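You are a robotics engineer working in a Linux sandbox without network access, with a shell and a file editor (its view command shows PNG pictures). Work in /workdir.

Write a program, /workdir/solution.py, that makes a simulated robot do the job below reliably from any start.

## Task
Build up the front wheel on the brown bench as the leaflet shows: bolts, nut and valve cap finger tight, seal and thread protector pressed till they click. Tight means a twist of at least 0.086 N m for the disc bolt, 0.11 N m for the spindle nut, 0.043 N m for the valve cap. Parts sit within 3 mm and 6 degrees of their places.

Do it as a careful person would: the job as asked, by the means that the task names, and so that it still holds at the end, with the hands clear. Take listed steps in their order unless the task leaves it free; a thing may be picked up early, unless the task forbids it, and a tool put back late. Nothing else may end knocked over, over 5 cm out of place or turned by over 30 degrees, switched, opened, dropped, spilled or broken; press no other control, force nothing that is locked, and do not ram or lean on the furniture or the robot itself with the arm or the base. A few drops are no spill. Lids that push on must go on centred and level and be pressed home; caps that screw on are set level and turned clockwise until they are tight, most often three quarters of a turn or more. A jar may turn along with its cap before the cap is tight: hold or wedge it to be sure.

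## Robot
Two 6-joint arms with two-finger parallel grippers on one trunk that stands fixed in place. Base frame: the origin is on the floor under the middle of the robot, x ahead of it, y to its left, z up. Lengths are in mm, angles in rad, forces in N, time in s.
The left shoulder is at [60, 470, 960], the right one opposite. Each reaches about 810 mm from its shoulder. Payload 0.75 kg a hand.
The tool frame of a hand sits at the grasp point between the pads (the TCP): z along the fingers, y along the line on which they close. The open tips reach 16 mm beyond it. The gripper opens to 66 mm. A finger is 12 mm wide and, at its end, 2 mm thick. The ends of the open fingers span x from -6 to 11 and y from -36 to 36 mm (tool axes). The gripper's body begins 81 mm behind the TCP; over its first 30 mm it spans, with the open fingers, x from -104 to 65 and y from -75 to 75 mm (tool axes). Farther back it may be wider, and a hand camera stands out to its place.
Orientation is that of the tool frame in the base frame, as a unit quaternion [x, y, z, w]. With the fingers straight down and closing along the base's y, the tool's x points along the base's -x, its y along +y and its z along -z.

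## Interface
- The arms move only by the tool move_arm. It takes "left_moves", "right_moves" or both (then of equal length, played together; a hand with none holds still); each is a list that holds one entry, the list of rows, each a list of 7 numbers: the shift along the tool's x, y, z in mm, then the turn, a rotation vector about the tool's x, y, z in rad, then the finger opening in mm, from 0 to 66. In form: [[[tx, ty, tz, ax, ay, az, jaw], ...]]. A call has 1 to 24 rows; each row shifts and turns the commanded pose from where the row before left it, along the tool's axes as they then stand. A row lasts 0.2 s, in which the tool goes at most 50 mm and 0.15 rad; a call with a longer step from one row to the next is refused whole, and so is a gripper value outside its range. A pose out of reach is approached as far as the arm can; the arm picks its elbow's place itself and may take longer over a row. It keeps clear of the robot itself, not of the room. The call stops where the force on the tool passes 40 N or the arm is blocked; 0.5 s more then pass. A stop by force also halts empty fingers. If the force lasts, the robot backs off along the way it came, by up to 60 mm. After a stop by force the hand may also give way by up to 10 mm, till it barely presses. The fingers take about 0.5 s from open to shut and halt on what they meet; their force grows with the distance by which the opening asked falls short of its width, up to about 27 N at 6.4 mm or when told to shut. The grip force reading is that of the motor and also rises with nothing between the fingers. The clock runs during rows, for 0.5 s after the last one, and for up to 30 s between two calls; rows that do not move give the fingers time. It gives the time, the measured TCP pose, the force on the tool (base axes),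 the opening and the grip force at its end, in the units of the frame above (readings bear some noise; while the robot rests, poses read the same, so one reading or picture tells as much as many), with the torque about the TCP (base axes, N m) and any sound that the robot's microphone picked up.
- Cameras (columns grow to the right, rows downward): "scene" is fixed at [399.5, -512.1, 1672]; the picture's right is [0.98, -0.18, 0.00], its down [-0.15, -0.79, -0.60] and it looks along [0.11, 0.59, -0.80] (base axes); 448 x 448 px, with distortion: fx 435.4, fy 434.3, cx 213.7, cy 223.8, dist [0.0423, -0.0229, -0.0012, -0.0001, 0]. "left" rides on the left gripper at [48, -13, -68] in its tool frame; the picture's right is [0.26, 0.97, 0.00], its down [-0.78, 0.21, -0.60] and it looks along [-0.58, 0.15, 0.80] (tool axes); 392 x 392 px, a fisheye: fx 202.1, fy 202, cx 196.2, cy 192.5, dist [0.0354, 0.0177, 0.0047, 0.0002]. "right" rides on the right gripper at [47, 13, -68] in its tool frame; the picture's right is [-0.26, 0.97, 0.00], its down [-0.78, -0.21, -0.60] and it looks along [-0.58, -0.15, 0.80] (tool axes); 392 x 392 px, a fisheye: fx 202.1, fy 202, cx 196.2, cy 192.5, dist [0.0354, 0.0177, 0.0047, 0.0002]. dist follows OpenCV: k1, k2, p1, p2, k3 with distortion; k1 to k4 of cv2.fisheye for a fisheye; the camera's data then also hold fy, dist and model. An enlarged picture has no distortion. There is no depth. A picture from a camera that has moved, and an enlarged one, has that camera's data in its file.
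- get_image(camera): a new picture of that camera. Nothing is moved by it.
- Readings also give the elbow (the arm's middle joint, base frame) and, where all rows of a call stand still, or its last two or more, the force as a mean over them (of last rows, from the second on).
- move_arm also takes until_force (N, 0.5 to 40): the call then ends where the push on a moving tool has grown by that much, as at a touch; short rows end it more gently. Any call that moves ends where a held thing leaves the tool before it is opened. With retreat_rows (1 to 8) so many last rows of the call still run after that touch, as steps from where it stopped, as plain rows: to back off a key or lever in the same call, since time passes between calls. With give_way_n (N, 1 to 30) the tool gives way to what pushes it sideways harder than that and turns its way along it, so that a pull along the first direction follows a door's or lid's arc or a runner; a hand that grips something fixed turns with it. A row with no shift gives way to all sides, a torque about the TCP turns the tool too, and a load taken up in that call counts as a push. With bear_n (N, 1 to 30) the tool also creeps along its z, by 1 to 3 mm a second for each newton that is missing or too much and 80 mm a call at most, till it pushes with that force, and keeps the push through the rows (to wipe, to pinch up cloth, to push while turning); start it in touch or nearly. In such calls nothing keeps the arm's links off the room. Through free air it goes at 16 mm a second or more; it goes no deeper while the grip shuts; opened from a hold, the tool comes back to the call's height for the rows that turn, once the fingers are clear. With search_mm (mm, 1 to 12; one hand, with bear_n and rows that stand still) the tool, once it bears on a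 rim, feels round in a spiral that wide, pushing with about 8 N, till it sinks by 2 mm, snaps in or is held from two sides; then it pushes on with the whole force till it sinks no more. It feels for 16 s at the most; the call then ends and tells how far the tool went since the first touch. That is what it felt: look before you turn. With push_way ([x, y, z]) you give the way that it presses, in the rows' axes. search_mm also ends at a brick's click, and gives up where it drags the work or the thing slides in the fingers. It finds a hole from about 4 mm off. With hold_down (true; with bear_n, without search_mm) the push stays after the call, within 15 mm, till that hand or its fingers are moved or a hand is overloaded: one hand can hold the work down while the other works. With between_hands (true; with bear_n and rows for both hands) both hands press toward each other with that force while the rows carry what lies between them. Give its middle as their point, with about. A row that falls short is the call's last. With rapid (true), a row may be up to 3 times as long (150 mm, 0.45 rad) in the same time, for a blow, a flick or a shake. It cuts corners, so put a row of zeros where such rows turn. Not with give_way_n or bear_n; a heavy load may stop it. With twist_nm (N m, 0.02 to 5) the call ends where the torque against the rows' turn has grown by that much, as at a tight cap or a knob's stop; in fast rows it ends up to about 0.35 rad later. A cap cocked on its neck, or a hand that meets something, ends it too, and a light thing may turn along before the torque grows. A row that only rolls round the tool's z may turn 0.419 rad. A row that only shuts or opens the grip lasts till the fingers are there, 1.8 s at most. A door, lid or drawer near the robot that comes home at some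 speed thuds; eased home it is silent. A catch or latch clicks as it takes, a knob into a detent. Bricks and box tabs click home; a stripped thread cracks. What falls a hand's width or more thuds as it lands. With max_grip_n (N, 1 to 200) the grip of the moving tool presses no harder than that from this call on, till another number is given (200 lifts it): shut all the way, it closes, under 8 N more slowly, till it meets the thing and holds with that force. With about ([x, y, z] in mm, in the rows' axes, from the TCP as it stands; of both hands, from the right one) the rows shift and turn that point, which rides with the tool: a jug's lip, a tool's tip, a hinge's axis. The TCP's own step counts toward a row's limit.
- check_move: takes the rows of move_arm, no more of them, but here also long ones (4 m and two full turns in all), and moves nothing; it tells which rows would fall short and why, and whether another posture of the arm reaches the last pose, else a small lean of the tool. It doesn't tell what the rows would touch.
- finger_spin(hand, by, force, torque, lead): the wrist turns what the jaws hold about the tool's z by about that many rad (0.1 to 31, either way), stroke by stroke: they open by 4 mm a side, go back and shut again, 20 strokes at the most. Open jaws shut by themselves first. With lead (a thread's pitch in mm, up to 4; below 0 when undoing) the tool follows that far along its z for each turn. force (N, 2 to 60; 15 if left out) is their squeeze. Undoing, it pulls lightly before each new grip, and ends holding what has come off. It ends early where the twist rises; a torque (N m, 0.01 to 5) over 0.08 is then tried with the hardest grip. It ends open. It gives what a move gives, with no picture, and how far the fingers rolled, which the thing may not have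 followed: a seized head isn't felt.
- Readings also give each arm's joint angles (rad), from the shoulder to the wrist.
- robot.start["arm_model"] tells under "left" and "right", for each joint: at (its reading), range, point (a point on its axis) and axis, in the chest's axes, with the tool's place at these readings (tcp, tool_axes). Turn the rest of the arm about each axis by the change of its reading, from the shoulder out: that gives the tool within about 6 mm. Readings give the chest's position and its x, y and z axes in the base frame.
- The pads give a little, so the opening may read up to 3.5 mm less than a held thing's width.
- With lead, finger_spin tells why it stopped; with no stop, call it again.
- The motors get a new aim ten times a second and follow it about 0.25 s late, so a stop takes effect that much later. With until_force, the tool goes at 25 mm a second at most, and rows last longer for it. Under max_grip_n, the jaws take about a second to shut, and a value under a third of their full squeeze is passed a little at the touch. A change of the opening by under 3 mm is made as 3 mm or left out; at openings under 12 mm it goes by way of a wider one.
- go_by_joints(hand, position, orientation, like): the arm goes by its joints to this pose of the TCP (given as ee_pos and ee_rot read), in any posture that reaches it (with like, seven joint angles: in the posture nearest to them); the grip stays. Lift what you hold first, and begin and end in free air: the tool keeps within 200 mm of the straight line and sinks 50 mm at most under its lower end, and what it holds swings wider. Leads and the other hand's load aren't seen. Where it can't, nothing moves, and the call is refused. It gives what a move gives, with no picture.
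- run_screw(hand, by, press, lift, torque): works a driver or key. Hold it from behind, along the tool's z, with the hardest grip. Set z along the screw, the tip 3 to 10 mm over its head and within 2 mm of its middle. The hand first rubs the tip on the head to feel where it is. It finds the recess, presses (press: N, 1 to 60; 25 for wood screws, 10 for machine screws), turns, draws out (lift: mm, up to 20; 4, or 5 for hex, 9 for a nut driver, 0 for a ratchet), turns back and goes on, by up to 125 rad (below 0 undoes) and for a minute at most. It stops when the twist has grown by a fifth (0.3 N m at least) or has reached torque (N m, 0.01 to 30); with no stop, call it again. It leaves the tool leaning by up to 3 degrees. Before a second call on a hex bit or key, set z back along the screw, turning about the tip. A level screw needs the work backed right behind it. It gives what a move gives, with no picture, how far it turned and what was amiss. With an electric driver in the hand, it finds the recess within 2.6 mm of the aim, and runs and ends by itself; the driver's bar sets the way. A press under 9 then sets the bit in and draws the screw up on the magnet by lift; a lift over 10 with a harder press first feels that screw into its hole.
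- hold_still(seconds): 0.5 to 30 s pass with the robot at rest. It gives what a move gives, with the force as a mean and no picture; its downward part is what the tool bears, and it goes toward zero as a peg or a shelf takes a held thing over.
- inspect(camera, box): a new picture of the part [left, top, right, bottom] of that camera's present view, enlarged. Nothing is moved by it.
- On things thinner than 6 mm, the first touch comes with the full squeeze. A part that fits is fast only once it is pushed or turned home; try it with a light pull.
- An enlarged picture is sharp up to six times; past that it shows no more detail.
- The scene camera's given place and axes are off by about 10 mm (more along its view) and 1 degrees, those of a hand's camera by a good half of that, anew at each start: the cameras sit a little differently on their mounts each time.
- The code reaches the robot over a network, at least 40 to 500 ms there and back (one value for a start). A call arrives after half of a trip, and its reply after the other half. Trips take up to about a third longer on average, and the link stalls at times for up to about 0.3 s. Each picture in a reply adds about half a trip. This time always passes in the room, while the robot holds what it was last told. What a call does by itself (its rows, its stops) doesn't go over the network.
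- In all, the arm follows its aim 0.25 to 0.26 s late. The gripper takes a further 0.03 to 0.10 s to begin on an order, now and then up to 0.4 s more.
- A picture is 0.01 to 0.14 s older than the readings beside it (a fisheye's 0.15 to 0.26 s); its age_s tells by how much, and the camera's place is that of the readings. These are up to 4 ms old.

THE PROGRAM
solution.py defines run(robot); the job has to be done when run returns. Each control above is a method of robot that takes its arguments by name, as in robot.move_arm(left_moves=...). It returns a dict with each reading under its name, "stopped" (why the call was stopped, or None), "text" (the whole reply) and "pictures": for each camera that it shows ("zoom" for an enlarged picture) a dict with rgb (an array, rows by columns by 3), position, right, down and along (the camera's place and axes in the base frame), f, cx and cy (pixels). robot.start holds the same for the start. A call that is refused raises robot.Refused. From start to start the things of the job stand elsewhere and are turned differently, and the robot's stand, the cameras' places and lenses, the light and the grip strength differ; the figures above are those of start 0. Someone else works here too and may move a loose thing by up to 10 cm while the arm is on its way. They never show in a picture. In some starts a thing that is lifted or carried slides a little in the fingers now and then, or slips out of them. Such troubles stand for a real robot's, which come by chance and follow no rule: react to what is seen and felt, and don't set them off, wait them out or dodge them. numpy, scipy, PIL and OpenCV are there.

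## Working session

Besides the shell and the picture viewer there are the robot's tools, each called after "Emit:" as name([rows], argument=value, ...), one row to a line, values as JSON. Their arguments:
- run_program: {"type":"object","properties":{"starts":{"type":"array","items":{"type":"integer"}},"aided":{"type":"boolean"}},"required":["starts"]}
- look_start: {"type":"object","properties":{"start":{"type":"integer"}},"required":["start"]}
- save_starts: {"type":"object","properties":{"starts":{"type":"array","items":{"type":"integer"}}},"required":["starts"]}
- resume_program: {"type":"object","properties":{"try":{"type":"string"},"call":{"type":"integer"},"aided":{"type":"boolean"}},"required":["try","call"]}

Start 0 reads:
time_s: 0.0
left_ee_pos: [284.4, 49.9, 1063.1]
left_ee_rot: [0.002, 1.0, 0.008, -0.003]
left_wrist_force: [-1.0, 0.5, -0.1]
left_wrist_torque: [-0.05, 0.01, 0.0]
left_gripper_width: 66.1
left_grip_force: 0.1
left_joint angles: [1.08, 0.456, 0.0, 0.915, 0.0, 1.789, 1.075]
left_elbow: [146.9, 306.0, 1202.9]
right_ee_pos: [336.7, -247.6, 1088.4]
right_ee_rot: [-0.002, 1.0, -0.005, -0.006]
right_wrist_force: [-0.2, 0.1, -0.8]
right_wrist_torque: [0.02, -0.02, 0.0]
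right_gripper_width: 66.1
right_grip_force: 0.1
right_joint angles: [0.677, 0.0, 0.0, 1.477, 0.0, 1.682, 0.674]
right_elbow: [107.1, -433.1, 1260.1]
chest position: [0.0, 0.1, 960.1]
chest axes: [[1.0, 0.0, 0.0], [0.0, 1.0, 0.0], [0.0, 0.0, 1.0]]
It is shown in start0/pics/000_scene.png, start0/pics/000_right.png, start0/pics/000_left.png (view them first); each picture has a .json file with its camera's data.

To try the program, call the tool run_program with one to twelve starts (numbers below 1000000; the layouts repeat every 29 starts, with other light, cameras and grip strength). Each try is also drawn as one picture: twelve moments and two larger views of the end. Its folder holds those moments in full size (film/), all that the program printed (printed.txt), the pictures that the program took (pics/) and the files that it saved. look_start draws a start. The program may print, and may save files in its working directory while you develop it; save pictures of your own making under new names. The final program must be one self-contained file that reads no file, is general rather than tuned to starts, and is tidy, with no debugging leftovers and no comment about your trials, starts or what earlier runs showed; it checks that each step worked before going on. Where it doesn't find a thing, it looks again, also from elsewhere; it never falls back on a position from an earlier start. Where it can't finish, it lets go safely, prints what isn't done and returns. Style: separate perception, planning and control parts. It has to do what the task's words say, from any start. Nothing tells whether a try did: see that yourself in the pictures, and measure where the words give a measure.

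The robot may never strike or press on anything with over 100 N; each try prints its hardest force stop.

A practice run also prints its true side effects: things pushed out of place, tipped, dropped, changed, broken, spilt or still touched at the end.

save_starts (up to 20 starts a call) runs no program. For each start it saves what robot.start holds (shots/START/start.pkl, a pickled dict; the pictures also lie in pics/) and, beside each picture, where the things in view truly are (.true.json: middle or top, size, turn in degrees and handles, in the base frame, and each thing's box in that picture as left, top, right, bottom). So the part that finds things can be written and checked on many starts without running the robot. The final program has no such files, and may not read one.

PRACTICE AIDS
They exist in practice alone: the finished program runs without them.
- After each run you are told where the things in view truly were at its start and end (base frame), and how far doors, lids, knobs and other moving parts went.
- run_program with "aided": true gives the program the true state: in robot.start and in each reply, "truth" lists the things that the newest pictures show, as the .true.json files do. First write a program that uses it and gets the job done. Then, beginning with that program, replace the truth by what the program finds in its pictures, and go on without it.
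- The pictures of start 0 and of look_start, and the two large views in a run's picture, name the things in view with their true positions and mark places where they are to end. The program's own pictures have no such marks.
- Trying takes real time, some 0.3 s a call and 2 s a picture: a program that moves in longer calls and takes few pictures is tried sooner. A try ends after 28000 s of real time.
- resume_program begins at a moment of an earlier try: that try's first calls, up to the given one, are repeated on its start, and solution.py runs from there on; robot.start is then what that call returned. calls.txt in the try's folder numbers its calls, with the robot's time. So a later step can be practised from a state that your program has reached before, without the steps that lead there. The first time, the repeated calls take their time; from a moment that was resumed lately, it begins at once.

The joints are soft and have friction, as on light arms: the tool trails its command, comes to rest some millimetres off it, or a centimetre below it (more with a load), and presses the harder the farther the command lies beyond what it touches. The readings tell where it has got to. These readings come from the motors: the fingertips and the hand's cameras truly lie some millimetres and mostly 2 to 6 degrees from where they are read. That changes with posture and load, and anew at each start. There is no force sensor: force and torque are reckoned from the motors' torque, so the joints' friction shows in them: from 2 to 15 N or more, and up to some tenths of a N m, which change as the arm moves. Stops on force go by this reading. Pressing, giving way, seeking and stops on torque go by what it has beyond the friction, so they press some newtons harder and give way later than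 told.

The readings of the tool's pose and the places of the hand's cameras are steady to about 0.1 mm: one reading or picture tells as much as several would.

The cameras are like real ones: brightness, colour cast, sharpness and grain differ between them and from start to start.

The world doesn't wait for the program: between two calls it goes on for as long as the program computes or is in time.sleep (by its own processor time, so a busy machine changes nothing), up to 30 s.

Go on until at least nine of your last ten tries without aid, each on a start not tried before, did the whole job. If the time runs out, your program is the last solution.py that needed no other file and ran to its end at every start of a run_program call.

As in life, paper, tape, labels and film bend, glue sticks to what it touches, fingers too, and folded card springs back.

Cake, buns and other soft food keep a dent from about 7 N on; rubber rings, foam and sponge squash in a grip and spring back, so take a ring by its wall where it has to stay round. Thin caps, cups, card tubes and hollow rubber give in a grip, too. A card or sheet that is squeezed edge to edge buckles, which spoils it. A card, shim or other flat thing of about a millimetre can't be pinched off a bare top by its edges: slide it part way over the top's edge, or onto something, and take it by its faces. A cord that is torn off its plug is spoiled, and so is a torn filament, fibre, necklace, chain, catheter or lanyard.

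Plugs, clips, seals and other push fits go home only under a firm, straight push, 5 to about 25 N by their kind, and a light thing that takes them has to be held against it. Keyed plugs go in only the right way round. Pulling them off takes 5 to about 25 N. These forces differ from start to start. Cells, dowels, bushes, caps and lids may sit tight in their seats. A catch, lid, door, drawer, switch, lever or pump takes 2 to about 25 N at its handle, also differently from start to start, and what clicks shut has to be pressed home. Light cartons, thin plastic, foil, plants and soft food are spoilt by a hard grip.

```bash
cd /workdir; ls -laR . | head -60; cat start0/pics/*.json; nproc; free -g; python3 -c "import cv2, numpy, scipy; print(cv2.__version__, numpy.__version__, scipy.__version__)"; python3 --version
```

```text
.:
total 16
drwxr-xr-x  4 agent agent 4096 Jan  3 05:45 .
drwxr-xr-x 22 root  root  4096 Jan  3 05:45 ..
drwxr-xr-x  2 agent agent 4096 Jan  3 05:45 pics
drwxr-xr-x  3 agent agent 4096 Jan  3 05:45 start0

./pics:
total 8
drwxr-xr-x 2 agent agent 4096 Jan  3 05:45 .
drwxr-xr-x 4 agent agent 4096 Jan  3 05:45 ..

./start0:
total 12
drwxr-xr-x 3 agent agent 4096 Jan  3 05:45 .
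drwxr-xr-x 4 agent agent 4096 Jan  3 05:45 ..
drwxr-xr-x 2 agent agent 4096 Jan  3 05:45 pics

./start0/pics:
total 792
drwxr-xr-x 2 agent agent   4096 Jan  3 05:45 .
drwxr-xr-x 3 agent agent   4096 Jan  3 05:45 ..
-rw-r--r-- 1 agent agent    269 Jan  1  1970 000_left.json
-rw-r--r-- 1 agent agent 196975 Jan  1  1970 000_left.png
-rw-r--r-- 1 agent agent    274 Jan  1  1970 000_right.json
-rw-r--r-- 1 agent agent 227766 Jan  1  1970 000_right.png
-rw-r--r-- 1 agent agent    277 Jan  1  1970 000_scene.json
-rw-r--r-- 1 agent agent 357007 Jan  1  1970 000_scene.png
{"position": [236.3, 36.7, 1133.6], "right": [-0.2525, 0.9675, 0.0166], "down": [0.7807, 0.1935, 0.5943], "along": [0.5717, 0.163, -0.8041], "f": 202.1, "cx": 196.2, "cy": 192.5, "fy": 202.0, "dist": [0.0354, 0.0177, 0.0047, 0.0002], "model": "fisheye", "age_s": 0.236}{"position": [289.4, -234.6, 1156.1], "right": [0.2523, 0.9675, -0.0146], "down": [0.7837, -0.1954, 0.5896], "along": [0.5675, -0.1601, -0.8076], "f": 202.1, "cx": 196.2, "cy": 192.5, "fy": 202.0, "dist": [0.0354, 0.0177, 0.0047, 0.0002], "model": "fisheye", "age_s": 0.185}{"position": [399.5, -512.1, 1672.0], "right": [0.9834, -0.1816, 0.0], "down": [-0.1456, -0.7886, -0.5974], "along": [0.1085, 0.5875, -0.8019], "f": 435.4, "cx": 213.7, "cy": 223.8, "fy": 434.3, "dist": [0.0423, -0.0229, -0.0012, -0.0001, 0], "model": "radial", "age_s": 0.086}2
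               total        used        free      shared  buff/cache   available
Mem:               3           0           3           0           0           3
Swap:              0           0           0
4.12.0 2.3.5 1.16.1
Python 3.13.15
```

View /workdir/start0/pics/000_scene.png

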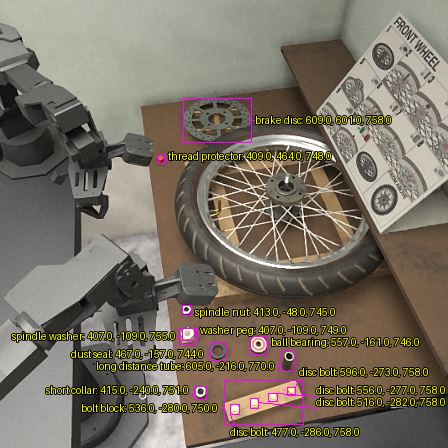

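View /workdir/start0/pics/000_right.png

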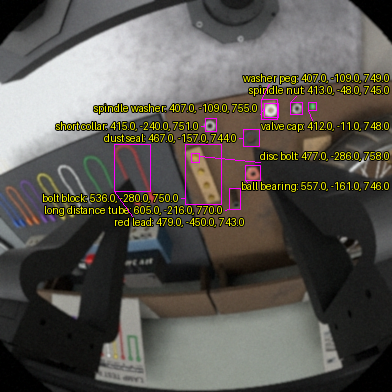

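View /workdir/start0/pics/000_left.png

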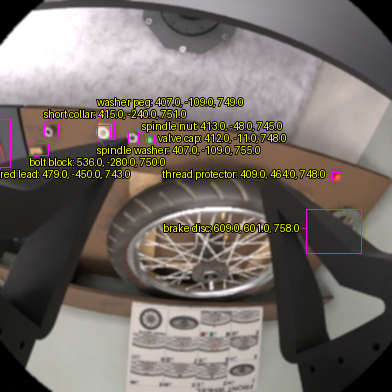

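Emit:
save_starts(starts=[0,1,2,3,4,5,6,7,8,9,10,11,12,13,14,15,16,17,18,19])

```text
shots/0: start.pkl, pics/000_scene.true.json, pics/000_right.true.json, pics/000_left.true.json
shots/1: start.pkl, pics/000_scene.true.json, pics/000_right.true.json, pics/000_left.true.json
shots/2: start.pkl, pics/000_scene.true.json, pics/000_right.true.json, pics/000_left.true.json
shots/3: start.pkl, pics/000_scene.true.json, pics/000_right.true.json, pics/000_left.true.json
shots/4: start.pkl, pics/000_scene.true.json, pics/000_right.true.json, pics/000_left.true.json
shots/5: start.pkl, pics/000_scene.true.json, pics/000_right.true.json, pics/000_left.true.json
shots/6: start.pkl, pics/000_scene.true.json, pics/000_right.true.json, pics/000_left.true.json
shots/7: start.pkl, pics/000_scene.true.json, pics/000_right.true.json, pics/000_left.true.json
shots/8: start.pkl, pics/000_scene.true.json, pics/000_right.true.json, pics/000_left.true.json
shots/9: start.pkl, pics/000_scene.true.json, pics/000_right.true.json, pics/000_left.true.json
shots/10: start.pkl, pics/000_scene.true.json, pics/000_right.true.json, pics/000_left.true.json
shots/11: start.pkl, pics/000_scene.true.json, pics/000_right.true.json, pics/000_left.true.json
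shots/12: start.pkl, pics/000_scene.true.json, pics/000_right.true.json, pics/000_left.true.json
shots/13: start.pkl, pics/000_scene.true.json, pics/000_right.true.json, pics/000_left.true.json
shots/14: start.pkl, pics/000_scene.true.json, pics/000_right.true.json, pics/000_left.true.json
shots/15: start.pkl, pics/000_scene.true.json, pics/000_right.true.json, pics/000_left.true.json
shots/16: start.pkl, pics/000_scene.true.json, pics/000_right.true.json, pics/000_left.true.json
shots/17: start.pkl, pics/000_scene.true.json, pics/000_right.true.json, pics/000_left.true.json
shots/18: start.pkl, pics/000_scene.true.json, pics/000_right.true.json, pics/000_left.true.json
shots/19: start.pkl, pics/000_scene.true.json, pics/000_right.true.json, pics/000_left.true.json
```

```bash
cd /workdir; ls -R shots/0; cat shots/0/pics/*scene*.true.json
```

```text
shots/0:
pics
start.pkl

shots/0/pics:
000_left.json
000_left.png
000_left.true.json
000_right.json
000_right.png
000_right.true.json
000_scene.json
000_scene.png
000_scene.true.json
{"time_s": 0.0, "things": [{"name": "long distance tube", "centre": [605.0, -216.0, 770.0], "size": [19.0, 18.0, 60.0], "yaw": 5.0, "tilt": 0, "foot_top_z": [740.0, 800.0], "box": [281, 351, 294, 371]}, {"name": "ball bearing", "centre": [557.0, -161.0, 746.0], "size": [37.0, 37.0, 12.0], "yaw": -123.0, "tilt": 0, "foot_top_z": [740.0, 752.0], "box": [250, 336, 267, 354]}, {"name": "brake disc", "centre": [609.0, 601.0, 758.0], "size": [220.0, 220.0, 4.0], "yaw": -96.0, "tilt": 0, "foot_top_z": [756.0, 759.0], "box": [183, 98, 251, 142]}, {"name": "short collar", "centre": [415.0, -240.0, 751.0], "size": [21.0, 21.0, 22.0], "yaw": -30.0, "tilt": 0, "foot_top_z": [740.0, 761.0], "box": [195, 386, 206, 399]}, {"name": "spindle washer", "centre":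 [407.0, -109.0, 755.0], "size": [26.0, 25.0, 2.0], "yaw": -89.0, "tilt": 0, "foot_top_z": [754.0, 756.0], "box": [182, 328, 194, 340]}, {"name": "dust seal", "centre": [467.0, -157.0, 744.0], "size": [37.0, 37.0, 8.0], "yaw": 0.0, "tilt": 0, "foot_top_z": [740.0, 747.0], "box": [210, 342, 226, 360]}, {"name": "disc bolt", "centre": [477.0, -286.0, 758.0], "size": [16.0, 16.0, 24.0], "yaw": -83.0, "tilt": 0, "foot_top_z": [746.0, 770.0], "box": [230, 404, 239, 414]}, {"name": "disc bolt", "centre": [516.0, -282.0, 758.0], "size": [16.0, 16.0, 24.0], "yaw": -83.0, "tilt": 0, "foot_top_z": [746.0, 770.0], "box": [250, 398, 258, 408]}, {"name": "disc bolt", "centre": [556.0, -277.0, 758.0], "size": [16.0, 16.0, 24.0], "yaw": -83.0, "tilt": 0, "foot_top_z": [746.0, 770.0], "box": [268, 393, 277, 401]}, {"name": "disc bolt", "centre": [596.0, -273.0, 758.0], "size": [16.0, 16.0, 24.0], "yaw": -83.0, "tilt": 0, "foot_top_z": [746.0, 770.0], "box": [287, 387, 295, 395]}, {"name": "spindle nut", "centre": [413.0, -48.0, 745.0], "size": [19.0, 22.0, 10.0], "yaw": -99.0, "tilt": 0, "foot_top_z": [740.0, 750.0], "box": [182, 305, 191, 315]}, {"name": "thread protector", "centre": [409.0, 464.0, 748.0], "size": [19.0, 19.0, 16.0], "yaw": -111.0, "tilt": 0, "foot_top_z": [740.0, 756.0], "box": [158, 155, 164, 163]}, {"name": "valve cap", "centre": [412.0, -11.0, 748.0], "size": [12.0, 12.0, 15.0], "yaw": -55.0, "tilt": 0, "foot_top_z": [740.0, 755.0]}, {"name": "washer peg", "centre": [407.0, -109.0, 749.0], "size": [32.0, 32.0, 18.0], "yaw": -89.0, "tilt": 0, "foot_top_z": [740.0, 758.0], "box": [179, 328, 196, 344]}, {"name": "bolt block", "centre": [536.0, -280.0, 750.0], "size": [36.0, 156.0, 20.0], "yaw": -83.0, "tilt": 0, "foot_top_z": [740.0, 760.0], "box": [224, 380, 303, 424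]}, {"name": "red lead", "centre": [479.0, -450.0, 743.0], "corners": [[552.0, -474.0, 746.0], [552.0, -428.0, 746.0], [423.0, -431.0, 742.0], [421.0, -466.0, 742.0]], "top_z": 746.0}]}
```

```bash
cd /workdir; python3 -c "
import pickle, numpy as np, json
s=pickle.load(open('shots/0/start.pkl','rb'))
for k,v in s.items():
    if k=='pictures':
        for c,p in v.items():
            print(c,{kk:(vv if kk!='rgb' else vv.shape) for kk,vv in p.items()})
    else: print(k,':',v)
for c in ['left','right']:
    for t in json.load(open(f'shots/0/pics/000_{c}.true.json'))['things']: print(c,t)
"
python3 -c "
import pickle, numpy as np
from PIL import Image
ims=[pickle.load(open(f'/workdir/shots/{i}/start.pkl','rb'))['pictures']['scene']['rgb'] for i in range(20)]
for j in range(2):
    g=np.vstack([np.hstack(ims[j*9+r*3:j*9+r*3+3]) for r in range(3)])
    Image.fromarray(g).save(f'/tmp/g{j}.png')
"
```

```text
stopped : None
text : time_s: 0.0
left_ee_pos: [284.4, 49.9, 1063.1]
left_ee_rot: [0.002, 1.0, 0.008, -0.003]
left_wrist_force: [-1.0, 0.5, -0.1]
left_wrist_torque: [-0.05, 0.01, 0.0]
left_gripper_width: 66.1
left_grip_force: 0.1
left_joint angles: [1.08, 0.456, 0.0, 0.915, 0.0, 1.789, 1.075]
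left_elbow: [146.9, 306.0, 1202.9]
right_ee_pos: [336.7, -247.6, 1088.4]
right_ee_rot: [-0.002, 1.0, -0.005, -0.006]
right_wrist_force: [-0.2, 0.1, -0.8]
right_wrist_torque: [0.02, -0.02, 0.0]
right_gripper_width: 66.1
right_grip_force: 0.1
right_joint angles: [0.677, 0.0, 0.0, 1.477, 0.0, 1.682, 0.674]
right_elbow: [107.1, -433.1, 1260.1]
chest position: [0.0, 0.1, 960.1]
chest axes: [[1.0, 0.0, 0.0], [0.0, 1.0, 0.0], [0.0, 0.0, 1.0]]
time_s : 0.0
left_ee_pos : [284.4, 49.9, 1063.1]
left_ee_rot : [0.002, 1.0, 0.008, -0.003]
left_wrist_force : [-1.0, 0.5, -0.1]
left_wrist_torque : [-0.05, 0.01, 0.0]
left_gripper_width : 66.1
left_grip_force : 0.1
left_joint angles : [1.08, 0.456, 0.0, 0.915, 0.0, 1.789, 1.075]
left_elbow : [146.9, 306.0, 1202.9]
right_ee_pos : [336.7, -247.6, 1088.4]
right_ee_rot : [-0.002, 1.0, -0.005, -0.006]
right_wrist_force : [-0.2, 0.1, -0.8]
right_wrist_torque : [0.02, -0.02, 0.0]
right_gripper_width : 66.1
right_grip_force : 0.1
right_joint angles : [0.677, 0.0, 0.0, 1.477, 0.0, 1.682, 0.674]
right_elbow : [107.1, -433.1, 1260.1]
chest position : [0.0, 0.1, 960.1]
chest axes : [[1.0, 0.0, 0.0], [0.0, 1.0, 0.0], [0.0, 0.0, 1.0]]
scene {'position': array([ 399.5, -512.1, 1672. ]), 'right': array([ 0.9834, -0.1816,  0.    ]), 'down': array([-0.1456, -0.7886, -0.5974]), 'along': array([ 0.1085,  0.5875, -0.8019]), 'f': 435.4, 'cx': 213.7, 'cy': 223.8, 'fy': 434.3, 'dist': array([ 0.0423, -0.0229, -0.0012, -0.0001,  0.    ]), 'model': 'radial', 'age_s': 0.086, 'rgb': (448, 448, 3)}
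right {'position': array([ 289.4, -234.6, 1156.1]), 'right': array([ 0.2523,  0.9675, -0.0146]), 'down': array([ 0.7837, -0.1954,  0.5896]), 'along': array([ 0.5675, -0.1601, -0.8076]), 'f': 202.1, 'cx': 196.2, 'cy': 192.5, 'fy': 202.0, 'dist': array([0.0354, 0.0177, 0.0047, 0.0002]), 'model': 'fisheye', 'age_s': 0.185, 'rgb': (392, 392, 3)}
left {'position': array([ 236.3,   36.7, 1133.6]), 'right': array([-0.2525,  0.9675,  0.0166]), 'down': array([0.7807, 0.1935, 0.5943]), 'along': array([ 0.5717,  0.163 , -0.8041]), 'f': 202.1, 'cx': 196.2, 'cy': 192.5, 'fy': 202.0, 'dist': array([0.0354, 0.0177, 0.0047, 0.0002]), 'model': 'fisheye', 'age_s': 0.236, 'rgb': (392, 392, 3)}
arm_model : {'left': {'at': [1.08053, 0.45623, 0.0, 0.9142, -0.00017, 1.78896, 1.076], 'range': [[-3.05433, 3.05433], [-1.81514, 1.22173], [0.0, 0.0], [0.03491, 3.10669], [-3.05433, 3.05433], [-1.8326, 2.19911], [-3.05433, 3.05433]], 'point': [[60.0, 470.0, -48.1], [60.0, 470.0, 0.0], [60.0, 470.0, 0.0], [147.4, 306.2, 243.1], [239.7, 133.3, 282.9], [285.9, 46.9, 302.8], [285.0, 48.5, 198.0]], 'axis': [[0.0, 0.0, -1.0], [0.8822, 0.4709, 0.0], [0.0, 0.0, 0.0], [0.8822, 0.4709, 0.0], [-0.4615, 0.8645, -0.199], [0.8822, 0.4709, 0.0001], [0.0083, -0.0158, 0.9998]], 'slides': [False, False, False, False, False, False, False], 'tcp': [284.3, 50.0, 103.1], 'tool_axes': [[-1.0, 0.0036, 0.0076], [0.0038, 0.9999, 0.0158], [-0.0075, 0.0158, -0.9998]]}, 'right': {'at': [0.67719, 0.00052, 0.0, 1.47655, -0.00052, 1.68215, 0.673], 'range': [[-3.05433, 3.05433], [-1.81514, 1.22173], [0.0, 0.0], [0.03491, 3.10669], [-3.05433, 3.05433], [-1.8326, 2.19911], [-3.05433, 3.05433]], 'point': [[60.0, -470.0, -48.0], [60.0, -470.0, 0.0], [60.0, -470.0, 0.0], [106.5, -432.6, 300.0], [261.7, -307.8, 318.7], [339.3, -245.5, 328.1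], [337.9, -246.6, 223.3]], 'axis': [[0.0, 0.0, 1.0], [-0.6266, 0.7794, 0.0], [0.0, 0.0, 0.0], [-0.6266, 0.7794, 0.0], [0.7759, 0.6238, 0.0936], [-0.6265, 0.7794, -0.0005], [-0.0133, -0.0114, -0.9998]], 'slides': [False, False, False, False, False, False, False], 'tcp': [336.7, -247.7, 128.3], 'tool_axes': [[-0.9999, -0.0032, 0.0126], [-0.0034, 0.9999, -0.0113], [-0.0125, -0.0114, -0.9999]]}}
left {'name': 'long distance tube', 'centre': [605.0, -216.0, 770.0], 'size': [19.0, 18.0, 60.0], 'yaw': 5.0, 'tilt': 0, 'foot_top_z': [740.0, 800.0]}
left {'name': 'ball bearing', 'centre': [557.0, -161.0, 746.0], 'size': [37.0, 37.0, 12.0], 'yaw': -123.0, 'tilt': 0, 'foot_top_z': [740.0, 752.0]}
left {'name': 'brake disc', 'centre': [609.0, 601.0, 758.0], 'size': [220.0, 220.0, 4.0], 'yaw': -96.0, 'tilt': 0, 'foot_top_z': [756.0, 759.0], 'box': [306, 209, 361, 253]}
left {'name': 'short collar', 'centre': [415.0, -240.0, 751.0], 'size': [21.0, 21.0, 22.0], 'yaw': -30.0, 'tilt': 0, 'foot_top_z': [740.0, 761.0], 'box': [44, 123, 58, 137]}
left {'name': 'spindle washer', 'centre': [407.0, -109.0, 755.0], 'size': [26.0, 25.0, 2.0], 'yaw': -89.0, 'tilt': 0, 'foot_top_z': [754.0, 756.0], 'box': [97, 125, 110, 139]}
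left {'name': 'dust seal', 'centre': [467.0, -157.0, 744.0], 'size': [37.0, 37.0, 8.0], 'yaw': 0.0, 'tilt': 0, 'foot_top_z': [740.0, 747.0]}
left {'name': 'disc bolt', 'centre': [477.0, -286.0, 758.0], 'size': [16.0, 16.0, 24.0], 'yaw': -83.0, 'tilt': 0, 'foot_top_z': [746.0, 770.0]}
left {'name': 'disc bolt', 'centre': [516.0, -282.0, 758.0], 'size': [16.0, 16.0, 24.0], 'yaw': -83.0, 'tilt': 0, 'foot_top_z': [746.0, 770.0]}
left {'name': 'disc bolt', 'centre': [556.0, -277.0, 758.0], 'size': [16.0, 16.0, 24.0], 'yaw': -83.0, 'tilt': 0, 'foot_top_z': [746.0, 770.0]}
left {'name': 'disc bolt', 'centre': [596.0, -273.0, 758.0], 'size': [16.0, 16.0, 24.0], 'yaw': -83.0, 'tilt': 0, 'foot_top_z': [746.0, 770.0]}
left {'name': 'spindle nut', 'centre': [413.0, -48.0, 745.0], 'size': [19.0, 22.0, 10.0], 'yaw': -99.0, 'tilt': 0, 'foot_top_z': [740.0, 750.0], 'box': [128, 131, 138, 143]}
left {'name': 'thread protector', 'centre': [409.0, 464.0, 748.0], 'size': [19.0, 19.0, 16.0], 'yaw': -111.0, 'tilt': 0, 'foot_top_z': [740.0, 756.0], 'box': [332, 172, 341, 181]}
left {'name': 'valve cap', 'centre': [412.0, -11.0, 748.0], 'size': [12.0, 12.0, 15.0], 'yaw': -55.0, 'tilt': 0, 'foot_top_z': [740.0, 755.0], 'box': [147, 135, 154, 143]}
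left {'name': 'washer peg', 'centre': [407.0, -109.0, 749.0], 'size': [32.0, 32.0, 18.0], 'yaw': -89.0, 'tilt': 0, 'foot_top_z': [740.0, 758.0], 'box': [97, 121, 114, 139]}
left {'name': 'bolt block', 'centre': [536.0, -280.0, 750.0], 'size': [36.0, 156.0, 20.0], 'yaw': -83.0, 'tilt': 0, 'foot_top_z': [740.0, 760.0], 'box': [29, 143, 48, 155]}
left {'name': 'red lead', 'centre': [479.0, -450.0, 743.0], 'corners': [[552.0, -474.0, 746.0], [552.0, -428.0, 746.0], [423.0, -431.0, 742.0], [421.0, -466.0, 742.0]], 'top_z': 746.0, 'box': [-20, 119, 10, 167]}
right {'name': 'long distance tube', 'centre': [605.0, -216.0, 770.0], 'size': [19.0, 18.0, 60.0], 'yaw': 5.0, 'tilt': 0, 'foot_top_z': [740.0, 800.0], 'box': [229, 188, 240, 209]}
right {'name': 'ball bearing', 'centre': [557.0, -161.0, 746.0], 'size': [37.0, 37.0, 12.0], 'yaw': -123.0, 'tilt': 0, 'foot_top_z': [740.0, 752.0], 'box': [245, 165, 260, 180]}
right {'name': 'brake disc', 'centre': [609.0, 601.0, 758.0], 'size': [220.0, 220.0, 4.0], 'yaw': -96.0, 'tilt': 0, 'foot_top_z': [756.0, 759.0]}
right {'name': 'short collar', 'centre': [415.0, -240.0, 751.0], 'size': [21.0, 21.0, 22.0], 'yaw': -30.0, 'tilt': 0, 'foot_top_z': [740.0, 761.0], 'box': [205, 118, 216, 131]}
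right {'name': 'spindle washer', 'centre': [407.0, -109.0, 755.0], 'size': [26.0, 25.0, 2.0], 'yaw': -89.0, 'tilt': 0, 'foot_top_z': [754.0, 756.0], 'box': [264, 103, 278, 117]}
right {'name': 'dust seal', 'centre': [467.0, -157.0, 744.0], 'size': [37.0, 37.0, 8.0], 'yaw': 0.0, 'tilt': 0, 'foot_top_z': [740.0, 747.0], 'box': [243, 129, 259, 146]}
right {'name': 'disc bolt', 'centre': [477.0, -286.0, 758.0], 'size': [16.0, 16.0, 24.0], 'yaw': -83.0, 'tilt': 0, 'foot_top_z': [746.0, 770.0], 'box': [191, 153, 199, 162]}
right {'name': 'disc bolt', 'centre': [516.0, -282.0, 758.0], 'size': [16.0, 16.0, 24.0], 'yaw': -83.0, 'tilt': 0, 'foot_top_z': [746.0, 770.0]}
right {'name': 'disc bolt', 'centre': [556.0, -277.0, 758.0], 'size': [16.0, 16.0, 24.0], 'yaw': -83.0, 'tilt': 0, 'foot_top_z': [746.0, 770.0]}
right {'name': 'disc bolt', 'centre': [596.0, -273.0, 758.0], 'size': [16.0, 16.0, 24.0], 'yaw': -83.0, 'tilt': 0, 'foot_top_z': [746.0, 770.0]}
right {'name': 'spindle nut', 'centre': [413.0, -48.0, 745.0], 'size': [19.0, 22.0, 10.0], 'yaw': -99.0, 'tilt': 0, 'foot_top_z': [740.0, 750.0], 'box': [290, 102, 302, 114]}
right {'name': 'thread protector', 'centre': [409.0, 464.0, 748.0], 'size': [19.0, 19.0, 16.0], 'yaw': -111.0, 'tilt': 0, 'foot_top_z': [740.0, 756.0]}
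right {'name': 'valve cap', 'centre': [412.0, -11.0, 748.0], 'size': [12.0, 12.0, 15.0], 'yaw': -55.0, 'tilt': 0, 'foot_top_z': [740.0, 755.0], 'box': [308, 102, 316, 110]}
right {'name': 'washer peg', 'centre': [407.0, -109.0, 749.0], 'size': [32.0, 32.0, 18.0], 'yaw': -89.0, 'tilt': 0, 'foot_top_z': [740.0, 758.0], 'box': [261, 99, 277, 119]}
right {'name': 'bolt block', 'centre': [536.0, -280.0, 750.0], 'size': [36.0, 156.0, 20.0], 'yaw': -83.0, 'tilt': 0, 'foot_top_z': [740.0, 760.0], 'box': [185, 144, 221, 204]}
right {'name': 'red lead', 'centre': [479.0, -450.0, 743.0], 'corners': [[552.0, -474.0, 746.0], [552.0, -428.0, 746.0], [423.0, -431.0, 742.0], [421.0, -466.0, 742.0]], 'top_z': 746.0, 'box': [114, 144, 150, 191]}
```

Emit:
save_starts(starts=[20,21,22,23,24,25,26,27,28])

```text
shots/20: start.pkl, pics/000_scene.true.json, pics/000_right.true.json, pics/000_left.true.json
shots/21: start.pkl, pics/000_scene.true.json, pics/000_right.true.json, pics/000_left.true.json
shots/22: start.pkl, pics/000_scene.true.json, pics/000_right.true.json, pics/000_left.true.json
shots/23: start.pkl, pics/000_scene.true.json, pics/000_right.true.json, pics/000_left.true.json
shots/24: start.pkl, pics/000_scene.true.json, pics/000_right.true.json, pics/000_left.true.json
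shots/25: start.pkl, pics/000_scene.true.json, pics/000_right.true.json, pics/000_left.true.json
shots/26: start.pkl, pics/000_scene.true.json, pics/000_right.true.json, pics/000_left.true.json
shots/27: start.pkl, pics/000_scene.true.json, pics/000_right.true.json, pics/000_left.true.json
shots/28: start.pkl, pics/000_scene.true.json, pics/000_right.true.json, pics/000_left.true.json
```

View /tmp/g0.png

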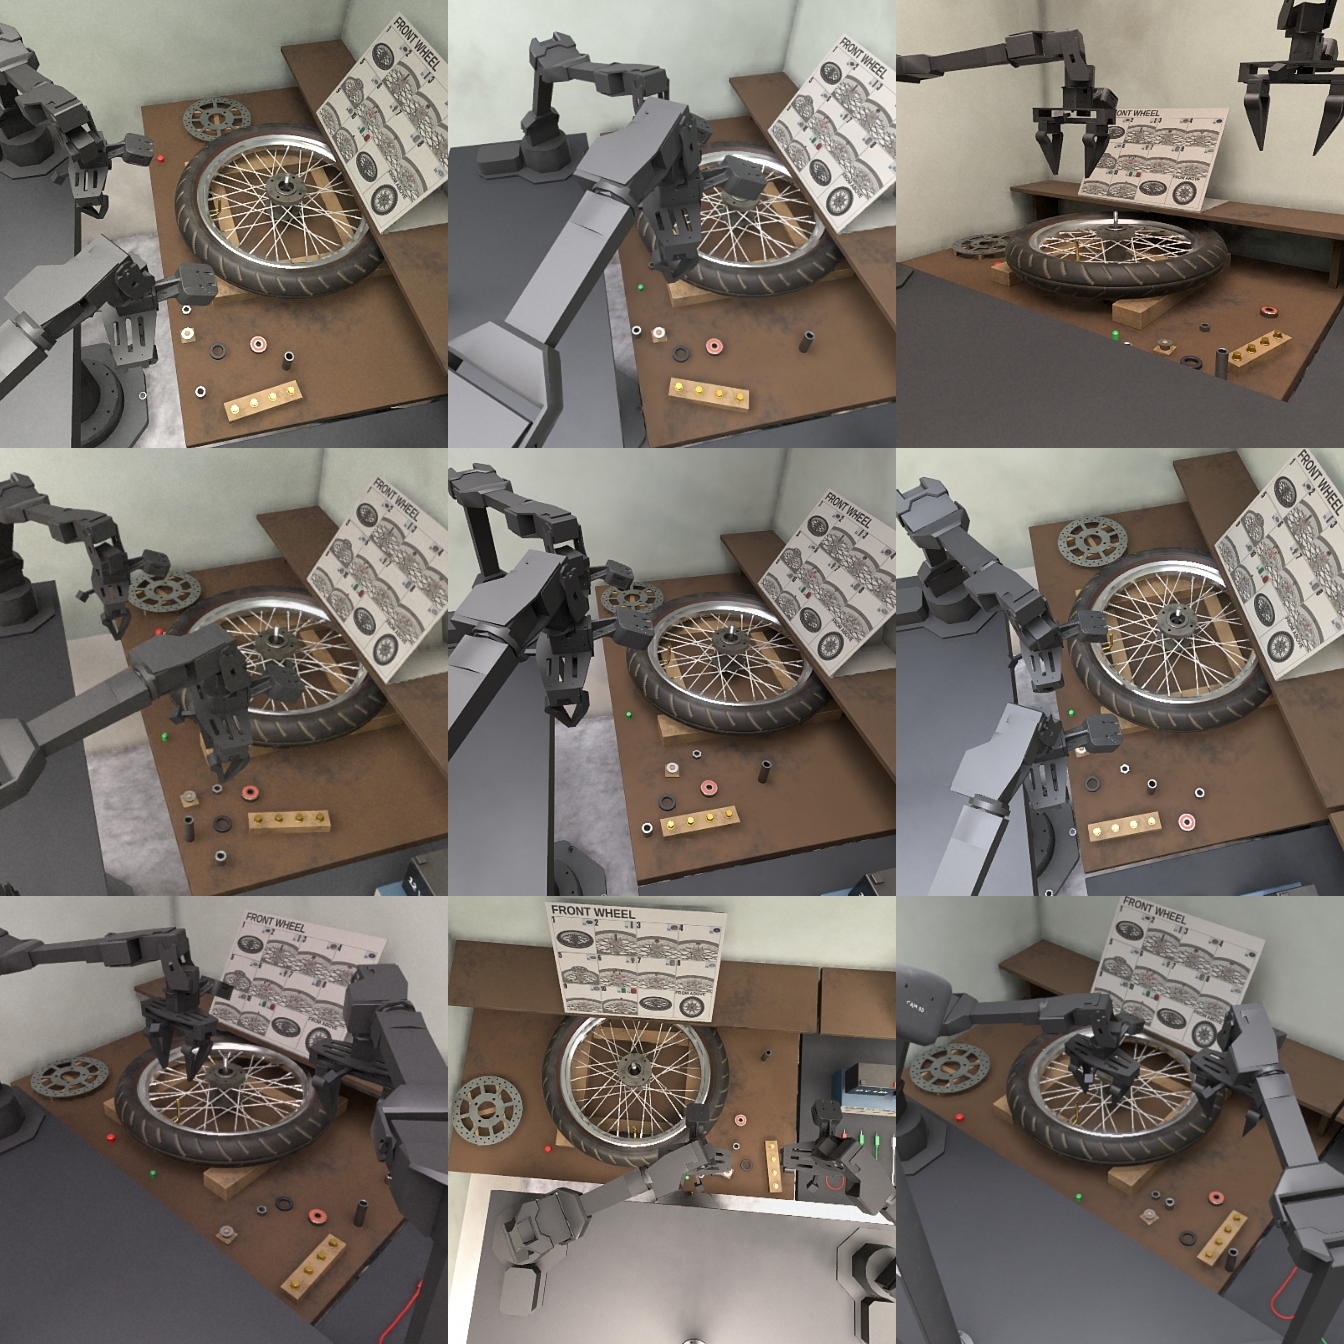

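```bash
cd /workdir; cat > solution.py <<'E'
from PIL import Image
import numpy as np, json
def run(robot):
    print(json.dumps(robot.start.get('truth')))
    print([a for a in dir(robot)])
    def z(cam,box,name):
        r=robot.inspect(camera=cam,box=box)
        p=r['pictures']['zoom']
        print(name,p['rgb'].shape,{k:v for k,v in p.items() if k!='rgb'})
        print(r['text'])
        Image.fromarray(p['rgb']).save(name+'.png')
    z('scene',[95,0,285,125],'leaf')
    z('scene',[100,15,190,85],'leaf1')
    z('scene',[185,15,280,90],'leaf2')
    z('scene',[105,60,195,120],'leaf3')
    z('scene',[185,60,275,128],'leaf4')
    z('scene',[150,135,225,210],'hub')
    z('scene',[150,195,225,270],'valve')
    z('scene',[0,175,80,255],'disc')
    z('scene',[260,200,350,300],'parts')
E
python3 - <<'E'
import json,glob
import numpy as np
for i in range(29):
    d={}
    for c in ['scene','left','right']:
        for t in json.load(open(f'/workdir/shots/{i}/pics/000_{c}.true.json'))['things']:
            d[(t['name'],tuple(t.get('centre',[])))]=t
    j=json.load(open(f'/workdir/shots/{i}/pics/000_scene.json'))
    print(i,'cam',j['position'],j['f'],j['model'],'|',' '.join(f"{k[0].split()[-1]}:{k[1][0]:.0f},{k[1][1]:.0f},{k[1][2]:.0f}" for k in sorted(d) if k[0] not in('disc bolt','washer peg') and 'lead' not in k[0]))
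E
```

```text
0 cam [399.5, -512.1, 1672.0] 435.4 radial | bearing:557,-161,746 block:536,-280,750 disc:609,601,758 seal:467,-157,744 tube:605,-216,770 collar:415,-240,751 nut:413,-48,745 washer:407,-109,755 protector:409,464,748 cap:412,-11,748
1 cam [205.2, -565.5, 1575.9] 405.5 radial | bearing:393,-163,746 wheel:555,180,826 block:352,-261,750 disc:430,626,758 seal:318,-162,744 tube:582,-202,770 collar:232,-97,751 nut:300,87,745 washer:280,-110,755 protector:270,391,748 cap:260,23,748
2 cam [-314.2, -427.0, 1165.6] 449.6 radial | bearing:597,-174,746 block:415,-211,750 disc:554,683,758 seal:325,-130,744 tube:300,-192,770 plug:476,-378,746 collar:284,-24,751 nut:455,-94,745 washer:339,-70,755 cap:321,26,748
3 cam [206.9, -949.7, 1760.6] 616.7 radial | bearing:487,-191,746 disc:475,580,758 seal:412,-244,744 tube:343,-255,770 plug:526,-478,746 collar:386,-321,751 nut:425,-161,745 washer:364,-169,755 protector:423,396,748 cap:354,13,748
4 cam [309.9, -529.9, 1522.8] 401.4 radial | bearing:501,-77,746 block:460,-150,750 disc:444,702,758 seal:406,-90,744 tube:625,-74,770 collar:354,-145,751 nut:498,15,745 washer:433,-16,755 protector:376,518,748 cap:359,165,748
5 cam [334.1, -343.7, 1753.8] 443.1 radial | bearing:509,-177,746 block:373,-160,750 disc:463,709,758 seal:322,-50,744 tube:449,-93,770 collar:553,-124,751 nut:402,-32,745 washer:311,37,755 protector:353,405,748 cap:302,137,748
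6 cam [-177.1, -476.1, 1482.9] 464.7 radial | bearing:420,-159,746 block:315,-225,750 disc:352,667,758 seal:405,-87,744 tube:470,-223,770 plug:426,-378,746 collar:620,-208,751 nut:355,-68,745 washer:260,-59,755 protector:273,350,748 cap:265,175,748
7 cam [210.6, 122.3, 2011.3] 411.2 radial | bearing:453,-104,746 wheel:555,230,826 block:318,-209,750 disc:417,686,758 seal:315,-131,744 tube:663,-170,770 collar:368,-94,751 nut:274,7,745 washer:289,-72,755 protector:314,484,748 cap:262,48,748
8 cam [-413.6, -503.2, 1856.1] 616.7 radial | bearing:439,-153,746 wheel:555,230,826 block:347,-223,750 disc:373,676,758 seal:308,-161,744 tube:300,-269,770 collar:355,-80,751 nut:360,-39,745 washer:302,-63,755 protector:256,509,748 cap:245,95,748
9 cam [-302.0, -341.0, 1140.2] 483.0 radial | bearing:516,-49,746 wheel:605,330,826 block:379,-103,750 disc:486,771,758 seal:312,-1,744 tube:574,-144,770 collar:557,-104,751 nut:369,206,745 washer:414,-20,755 cap:295,196,748
10 cam [25.6, -1065.4, 1199.1] 616.7 radial | bearing:528,-157,746 block:553,-243,750 disc:630,640,758 seal:438,-167,744 tube:427,-271,770 plug:576,-428,746 collar:387,-192,751 nut:423,73,745 washer:409,-78,755 cap:538,-110,748
11 cam [-127.8, -421.0, 1561.0] 449.0 radial | bearing:292,-279,746 block:415,-271,750 disc:521,628,758 seal:353,-149,744 tube:635,-215,770 collar:297,-214,751 nut:328,-27,745 washer:411,-122,755 protector:335,341,748 cap:309,24,748
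12 cam [-15.5, -584.0, 2000.5] 578.0 radial | bearing:497,-182,746 block:444,-289,750 disc:506,625,758 seal:313,-165,744 tube:657,-208,770 collar:290,219,751 nut:361,90,745 washer:429,-174,755 protector:339,334,748 cap:320,10,748
13 cam [-123.1, -636.9, 1947.5] 597.2 radial | bearing:509,-223,746 wheel:605,130,826 block:437,-299,750 disc:489,551,758 seal:411,-198,744 tube:671,-289,770 collar:292,63,751 nut:353,7,745 washer:320,-164,755 protector:335,426,748 cap:302,5,748
14 cam [-226.6, -468.1, 1306.7] 453.0 radial | bearing:619,-124,746 block:404,-225,750 disc:542,671,758 seal:350,-157,744 tube:540,-171,770 collar:288,164,751 nut:439,-117,745 washer:307,-1,755 protector:359,551,748 cap:404,-59,748
15 cam [164.1, -801.2, 1822.4] 611.9 radial | bearing:677,-89,746 block:522,-170,750 disc:555,645,758 seal:387,-166,744 tube:386,-248,770 collar:647,-213,751 nut:491,-65,745 washer:359,-21,755 protector:369,528,748 cap:352,125,748
16 cam [-19.2, -848.5, 1769.9] 616.7 radial | bearing:636,-235,746 block:468,-252,750 disc:529,618,758 seal:365,-162,744 tube:357,-305,770 collar:519,-193,751 nut:512,-101,745 washer:356,-64,755 protector:370,378,748 cap:434,-105,748
17 cam [339.6, -715.7, 1161.4] 384.1 radial | bearing:390,-155,746 block:533,-209,750 disc:521,679,758 seal:449,-144,744 tube:694,-184,770 collar:385,64,751 nut:537,-73,745 washer:504,-131,755 protector:478,493,748 cap:412,138,748
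18 cam [-0.9, -668.2, 1954.4] 575.0 radial | bearing:575,-199,746 wheel:605,180,826 block:402,-274,750 disc:479,630,758 seal:421,-168,744 tube:700,-180,770 collar:311,-194,751 nut:429,-78,745 washer:360,-112,755 cap:319,-9,748
19 cam [155.4, -568.8, 1992.2] 594.1 radial | bearing:649,-103,746 block:383,-165,750 disc:466,712,758 seal:322,-76,744 tube:568,-142,770 collar:401,-68,751 nut:355,189,745 washer:363,-17,755 protector:304,475,748 cap:315,169,748
20 cam [-125.3, -440.0, 1444.3] 487.1 radial | bearing:586,-117,746 block:440,-214,750 disc:475,656,758 seal:348,-114,744 tube:396,-120,770 collar:296,-133,751 nut:383,-56,745 washer:450,-120,755 protector:323,393,748 cap:314,99,748
21 cam [-146.5, -323.0, 1552.0] 458.2 radial | bearing:484,-66,746 block:429,-151,750 disc:479,718,758 seal:277,-44,744 tube:636,-79,770 collar:311,-153,751 nut:323,162,745 washer:362,-11,755 protector:255,531,748 cap:262,108,748
22 cam [189.7, -517.7, 1640.4] 446.7 radial | bearing:491,-89,746 wheel:555,230,826 block:366,-190,750 disc:439,676,758 seal:407,-123,744 tube:560,-140,770 collar:258,-229,751 nut:288,134,745 washer:274,-74,755 protector:260,489,748 cap:263,16,748
23 cam [-338.4, -406.3, 1266.8] 522.3 radial | bearing:248,-175,746 wheel:555,230,826 block:368,-212,750 disc:399,668,758 seal:313,-109,744 tube:604,-145,770 collar:538,-105,751 nut:374,-50,745 washer:260,-2,755 protector:293,480,748 cap:267,56,748
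24 cam [207.4, -702.2, 1923.8] 616.7 radial | bearing:589,-137,746 block:460,-200,750 disc:518,655,758 seal:397,-146,744 tube:343,-159,770 collar:564,-258,751 nut:441,-93,745 washer:364,-90,755 protector:446,507,748 cap:355,173,748
25 cam [-305.2, -544.5, 1783.5] 616.7 radial | bearing:404,-135,746 block:376,-192,750 disc:393,670,758 seal:274,-103,744 tube:487,-151,770 plug:426,-378,746 collar:584,-117,751 nut:267,134,745 washer:262,4,755 protector:324,507,748 cap:249,71,748
26 cam [-195.1, -325.0, 1555.0] 464.2 radial | bearing:264,-201,746 wheel:555,230,826 block:404,-226,750 disc:372,677,758 seal:342,-148,744 tube:417,-129,770 collar:381,-84,751 nut:286,2,745 washer:280,-60,755 protector:283,369,748 cap:260,196,748
27 cam [201.3, -861.8, 1680.0] 616.7 radial | bearing:659,-139,746 block:509,-193,750 disc:563,687,758 seal:422,-124,744 tube:493,-245,770 collar:562,-103,751 nut:500,120,745 washer:502,-79,755 cap:414,93,748
28 cam [-153.3, -346.0, 1475.3] 484.7 radial | bearing:614,-152,746 block:460,-200,750 disc:559,688,758 seal:376,-116,744 tube:448,-112,770 collar:493,-98,751 nut:487,-36,745 washer:360,-53,755 protector:436,508,748 cap:362,92,748
```

Emit:
run_program(starts=[7], aided=true)

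```text
start 7: the program ran to its end; ended at 2 s after 9 calls; force stops 0; side effects: none; picture: runs/003_start7/film.png
truly, at the start (base frame, mm): long distance tube middle [663.0, -170.0, 770.0], turned -78.0 degrees; ball bearing middle [453.0, -104.0, 746.0], turned 81.0 degrees; brake disc middle [417.0, 686.0, 758.0], turned -70.0 degrees; short collar middle [368.0, -94.0, 751.0], turned 21.0 degrees; spindle washer middle [289.0, -72.0, 755.0], turned -112.0 degrees; dust seal middle [315.0, -131.0, 744.0], turned -82.0 degrees; disc bolt middle [258.0, -217.0, 758.0], turned -82.0 degrees; disc bolt middle [298.0, -212.0, 758.0], turned -82.0 degrees; disc bolt middle [337.0, -207.0, 758.0], turned -82.0 degrees; disc bolt middle [377.0, -201.0, 758.0], turned -82.0 degrees; spindle nut middle [274.0, 7.0, 745.0], turned -70.0 degrees; thread protector middle [314.0, 484.0, 748.0], turned -128.0 degrees; valve cap middle [262.0, 48.0, 748.0], turned -111.0 degrees; washer peg middle [289.0, -72.0, 749.0], turned -112.0 degrees; bolt block middle [318.0, -209.0, 750.0], turned -82.0 degrees; bench wheel middle [555.0, 230.0, 826.0], turned -90.0 degrees
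truly, at the end (base frame, mm): long distance tube middle [663.0, -170.0, 770.0], turned -78.0 degrees; ball bearing middle [453.0, -104.0, 746.0], turned 81.0 degrees; brake disc middle [417.0, 686.0, 758.0], turned -70.0 degrees; short collar middle [368.0, -94.0, 751.0], turned 21.0 degrees; spindle washer middle [289.0, -72.0, 755.0], turned -112.0 degrees; dust seal middle [315.0, -131.0, 744.0], turned -82.0 degrees; disc bolt middle [258.0, -217.0, 758.0], turned -82.0 degrees; disc bolt middle [298.0, -212.0, 758.0], turned -82.0 degrees; disc bolt middle [337.0, -207.0, 758.0], turned -82.0 degrees; disc bolt middle [377.0, -201.0, 758.0], turned -82.0 degrees; spindle nut middle [274.0, 7.0, 745.0], turned -70.0 degrees; thread protector middle [314.0, 484.0, 748.0], turned -128.0 degrees; valve cap middle [262.0, 48.0, 748.0], turned -111.0 degrees; washer peg middle [289.0, -72.0, 749.0], turned -112.0 degrees; bolt block middle [318.0, -209.0, 750.0], turned -82.0 degrees; bench wheel middle [555.0, 230.0, 826.0], turned -90.0 degrees
.6, 'cx': 279.5, 'cy': 553.3, 'age_s': 0.045}
2.37 times; it has an f, cx and cy of its own
leaf1 (448, 448, 3) {'position': array([ 210.6,  122.3, 2011.3]), 'right': array([ 0.096 , -0.9954,  0.    ]), 'down': array([-0.9784, -0.0944, -0.184 ]), 'along': array([ 0.1832,  0.0177, -0.9829]), 'f': 2061.0, 'cx': 565.3, 'cy': 1088.5, 'age_s': 0.042}
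5.01 times; it has an f, cx and cy of its own
leaf2 (448, 448, 3) {'position': array([ 210.6,  122.3, 2011.3]), 'right': array([ 0.096 , -0.9954,  0.    ]), 'down': array([-0.9784, -0.0944, -0.184 ]), 'along': array([ 0.1832,  0.0177, -0.9829]), 'f': 1950.0, 'cx': 135.1, 'cy': 1030.9, 'age_s': 0.026}
4.74 times; it has an f, cx and cy of its own
leaf3 (448, 448, 3) {'position': array([ 210.6,  122.3, 2011.3]), 'right': array([ 0.096 , -0.9954,  0.    ]), 'down': array([-0.9784, -0.0944, -0.184 ]), 'along': array([ 0.1832,  0.0177, -0.9829]), 'f': 2059.0, 'cx': 541.0, 'cy': 890.9, 'age_s': 0.033}
5.01 times; it has an f, cx and cy of its own
leaf4 (448, 448, 3) {'position': array([ 210.6,  122.3, 2011.3]), 'right': array([ 0.096 , -0.9954,  0.    ]), 'down': array([-0.9784, -0.0944, -0.184 ]), 'along': array([ 0.1832,  0.0177, -0.9829]), 'f': 2053.3, 'cx': 142.7, 'cy': 869.7, 'age_s': 0.05}
4.99 times; it has an f, cx and cy of its own
hub (448, 448, 3) {'position': array([ 210.6,  122.3, 2011.3]), 'right': array([ 0.096 , -0.9954,  0.    ]), 'down': array([-0.9784, -0.0944, -0.184 ]), 'along': array([ 0.1832,  0.0177, -0.9829]), 'f': 2457.5, 'cx': 380.1, 'cy': 530.6, 'age_s': 0.034}
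5.98 times; it has an f, cx and cy of its own
valve (448, 448, 3) {'position': array([ 210.6,  122.3, 2011.3]), 'right': array([ 0.096 , -0.9954,  0.    ]), 'down': array([-0.9784, -0.0944, -0.184 ]), 'along': array([ 0.1832,  0.0177, -0.9829]), 'f': 2452.1, 'cx': 379.8, 'cy': 171.9, 'age_s': 0.052}
5.96 times; it has an f, cx and cy of its own
disc (448, 448, 3) {'position': array([ 210.6,  122.3, 2011.3]), 'right': array([ 0.096 , -0.9954,  0.    ]), 'down': array([-0.9784, -0.0944, -0.184 ]), 'along': array([ 0.1832,  0.0177, -0.9829]), 'f': 2308.6, 'cx': 1191.5, 'cy': 272.8, 'age_s': 0.042}
5.61 times; it has an f, cx and cy of its own
parts (448, 448, 3) {'position': array([ 210.6,  122.3, 2011.3]), 'right': array([ 0.096 , -0.9954,  0.    ]), 'down': array([-0.9784, -0.0944, -0.184 ]), 'along': array([ 0.1832,  0.0177, -0.9829]), 'f': 1839.6, 'cx': -183.2, 'cy': 106.6, 'age_s': 0.037}
4.47 times; it has an f, cx and cy of its own
```

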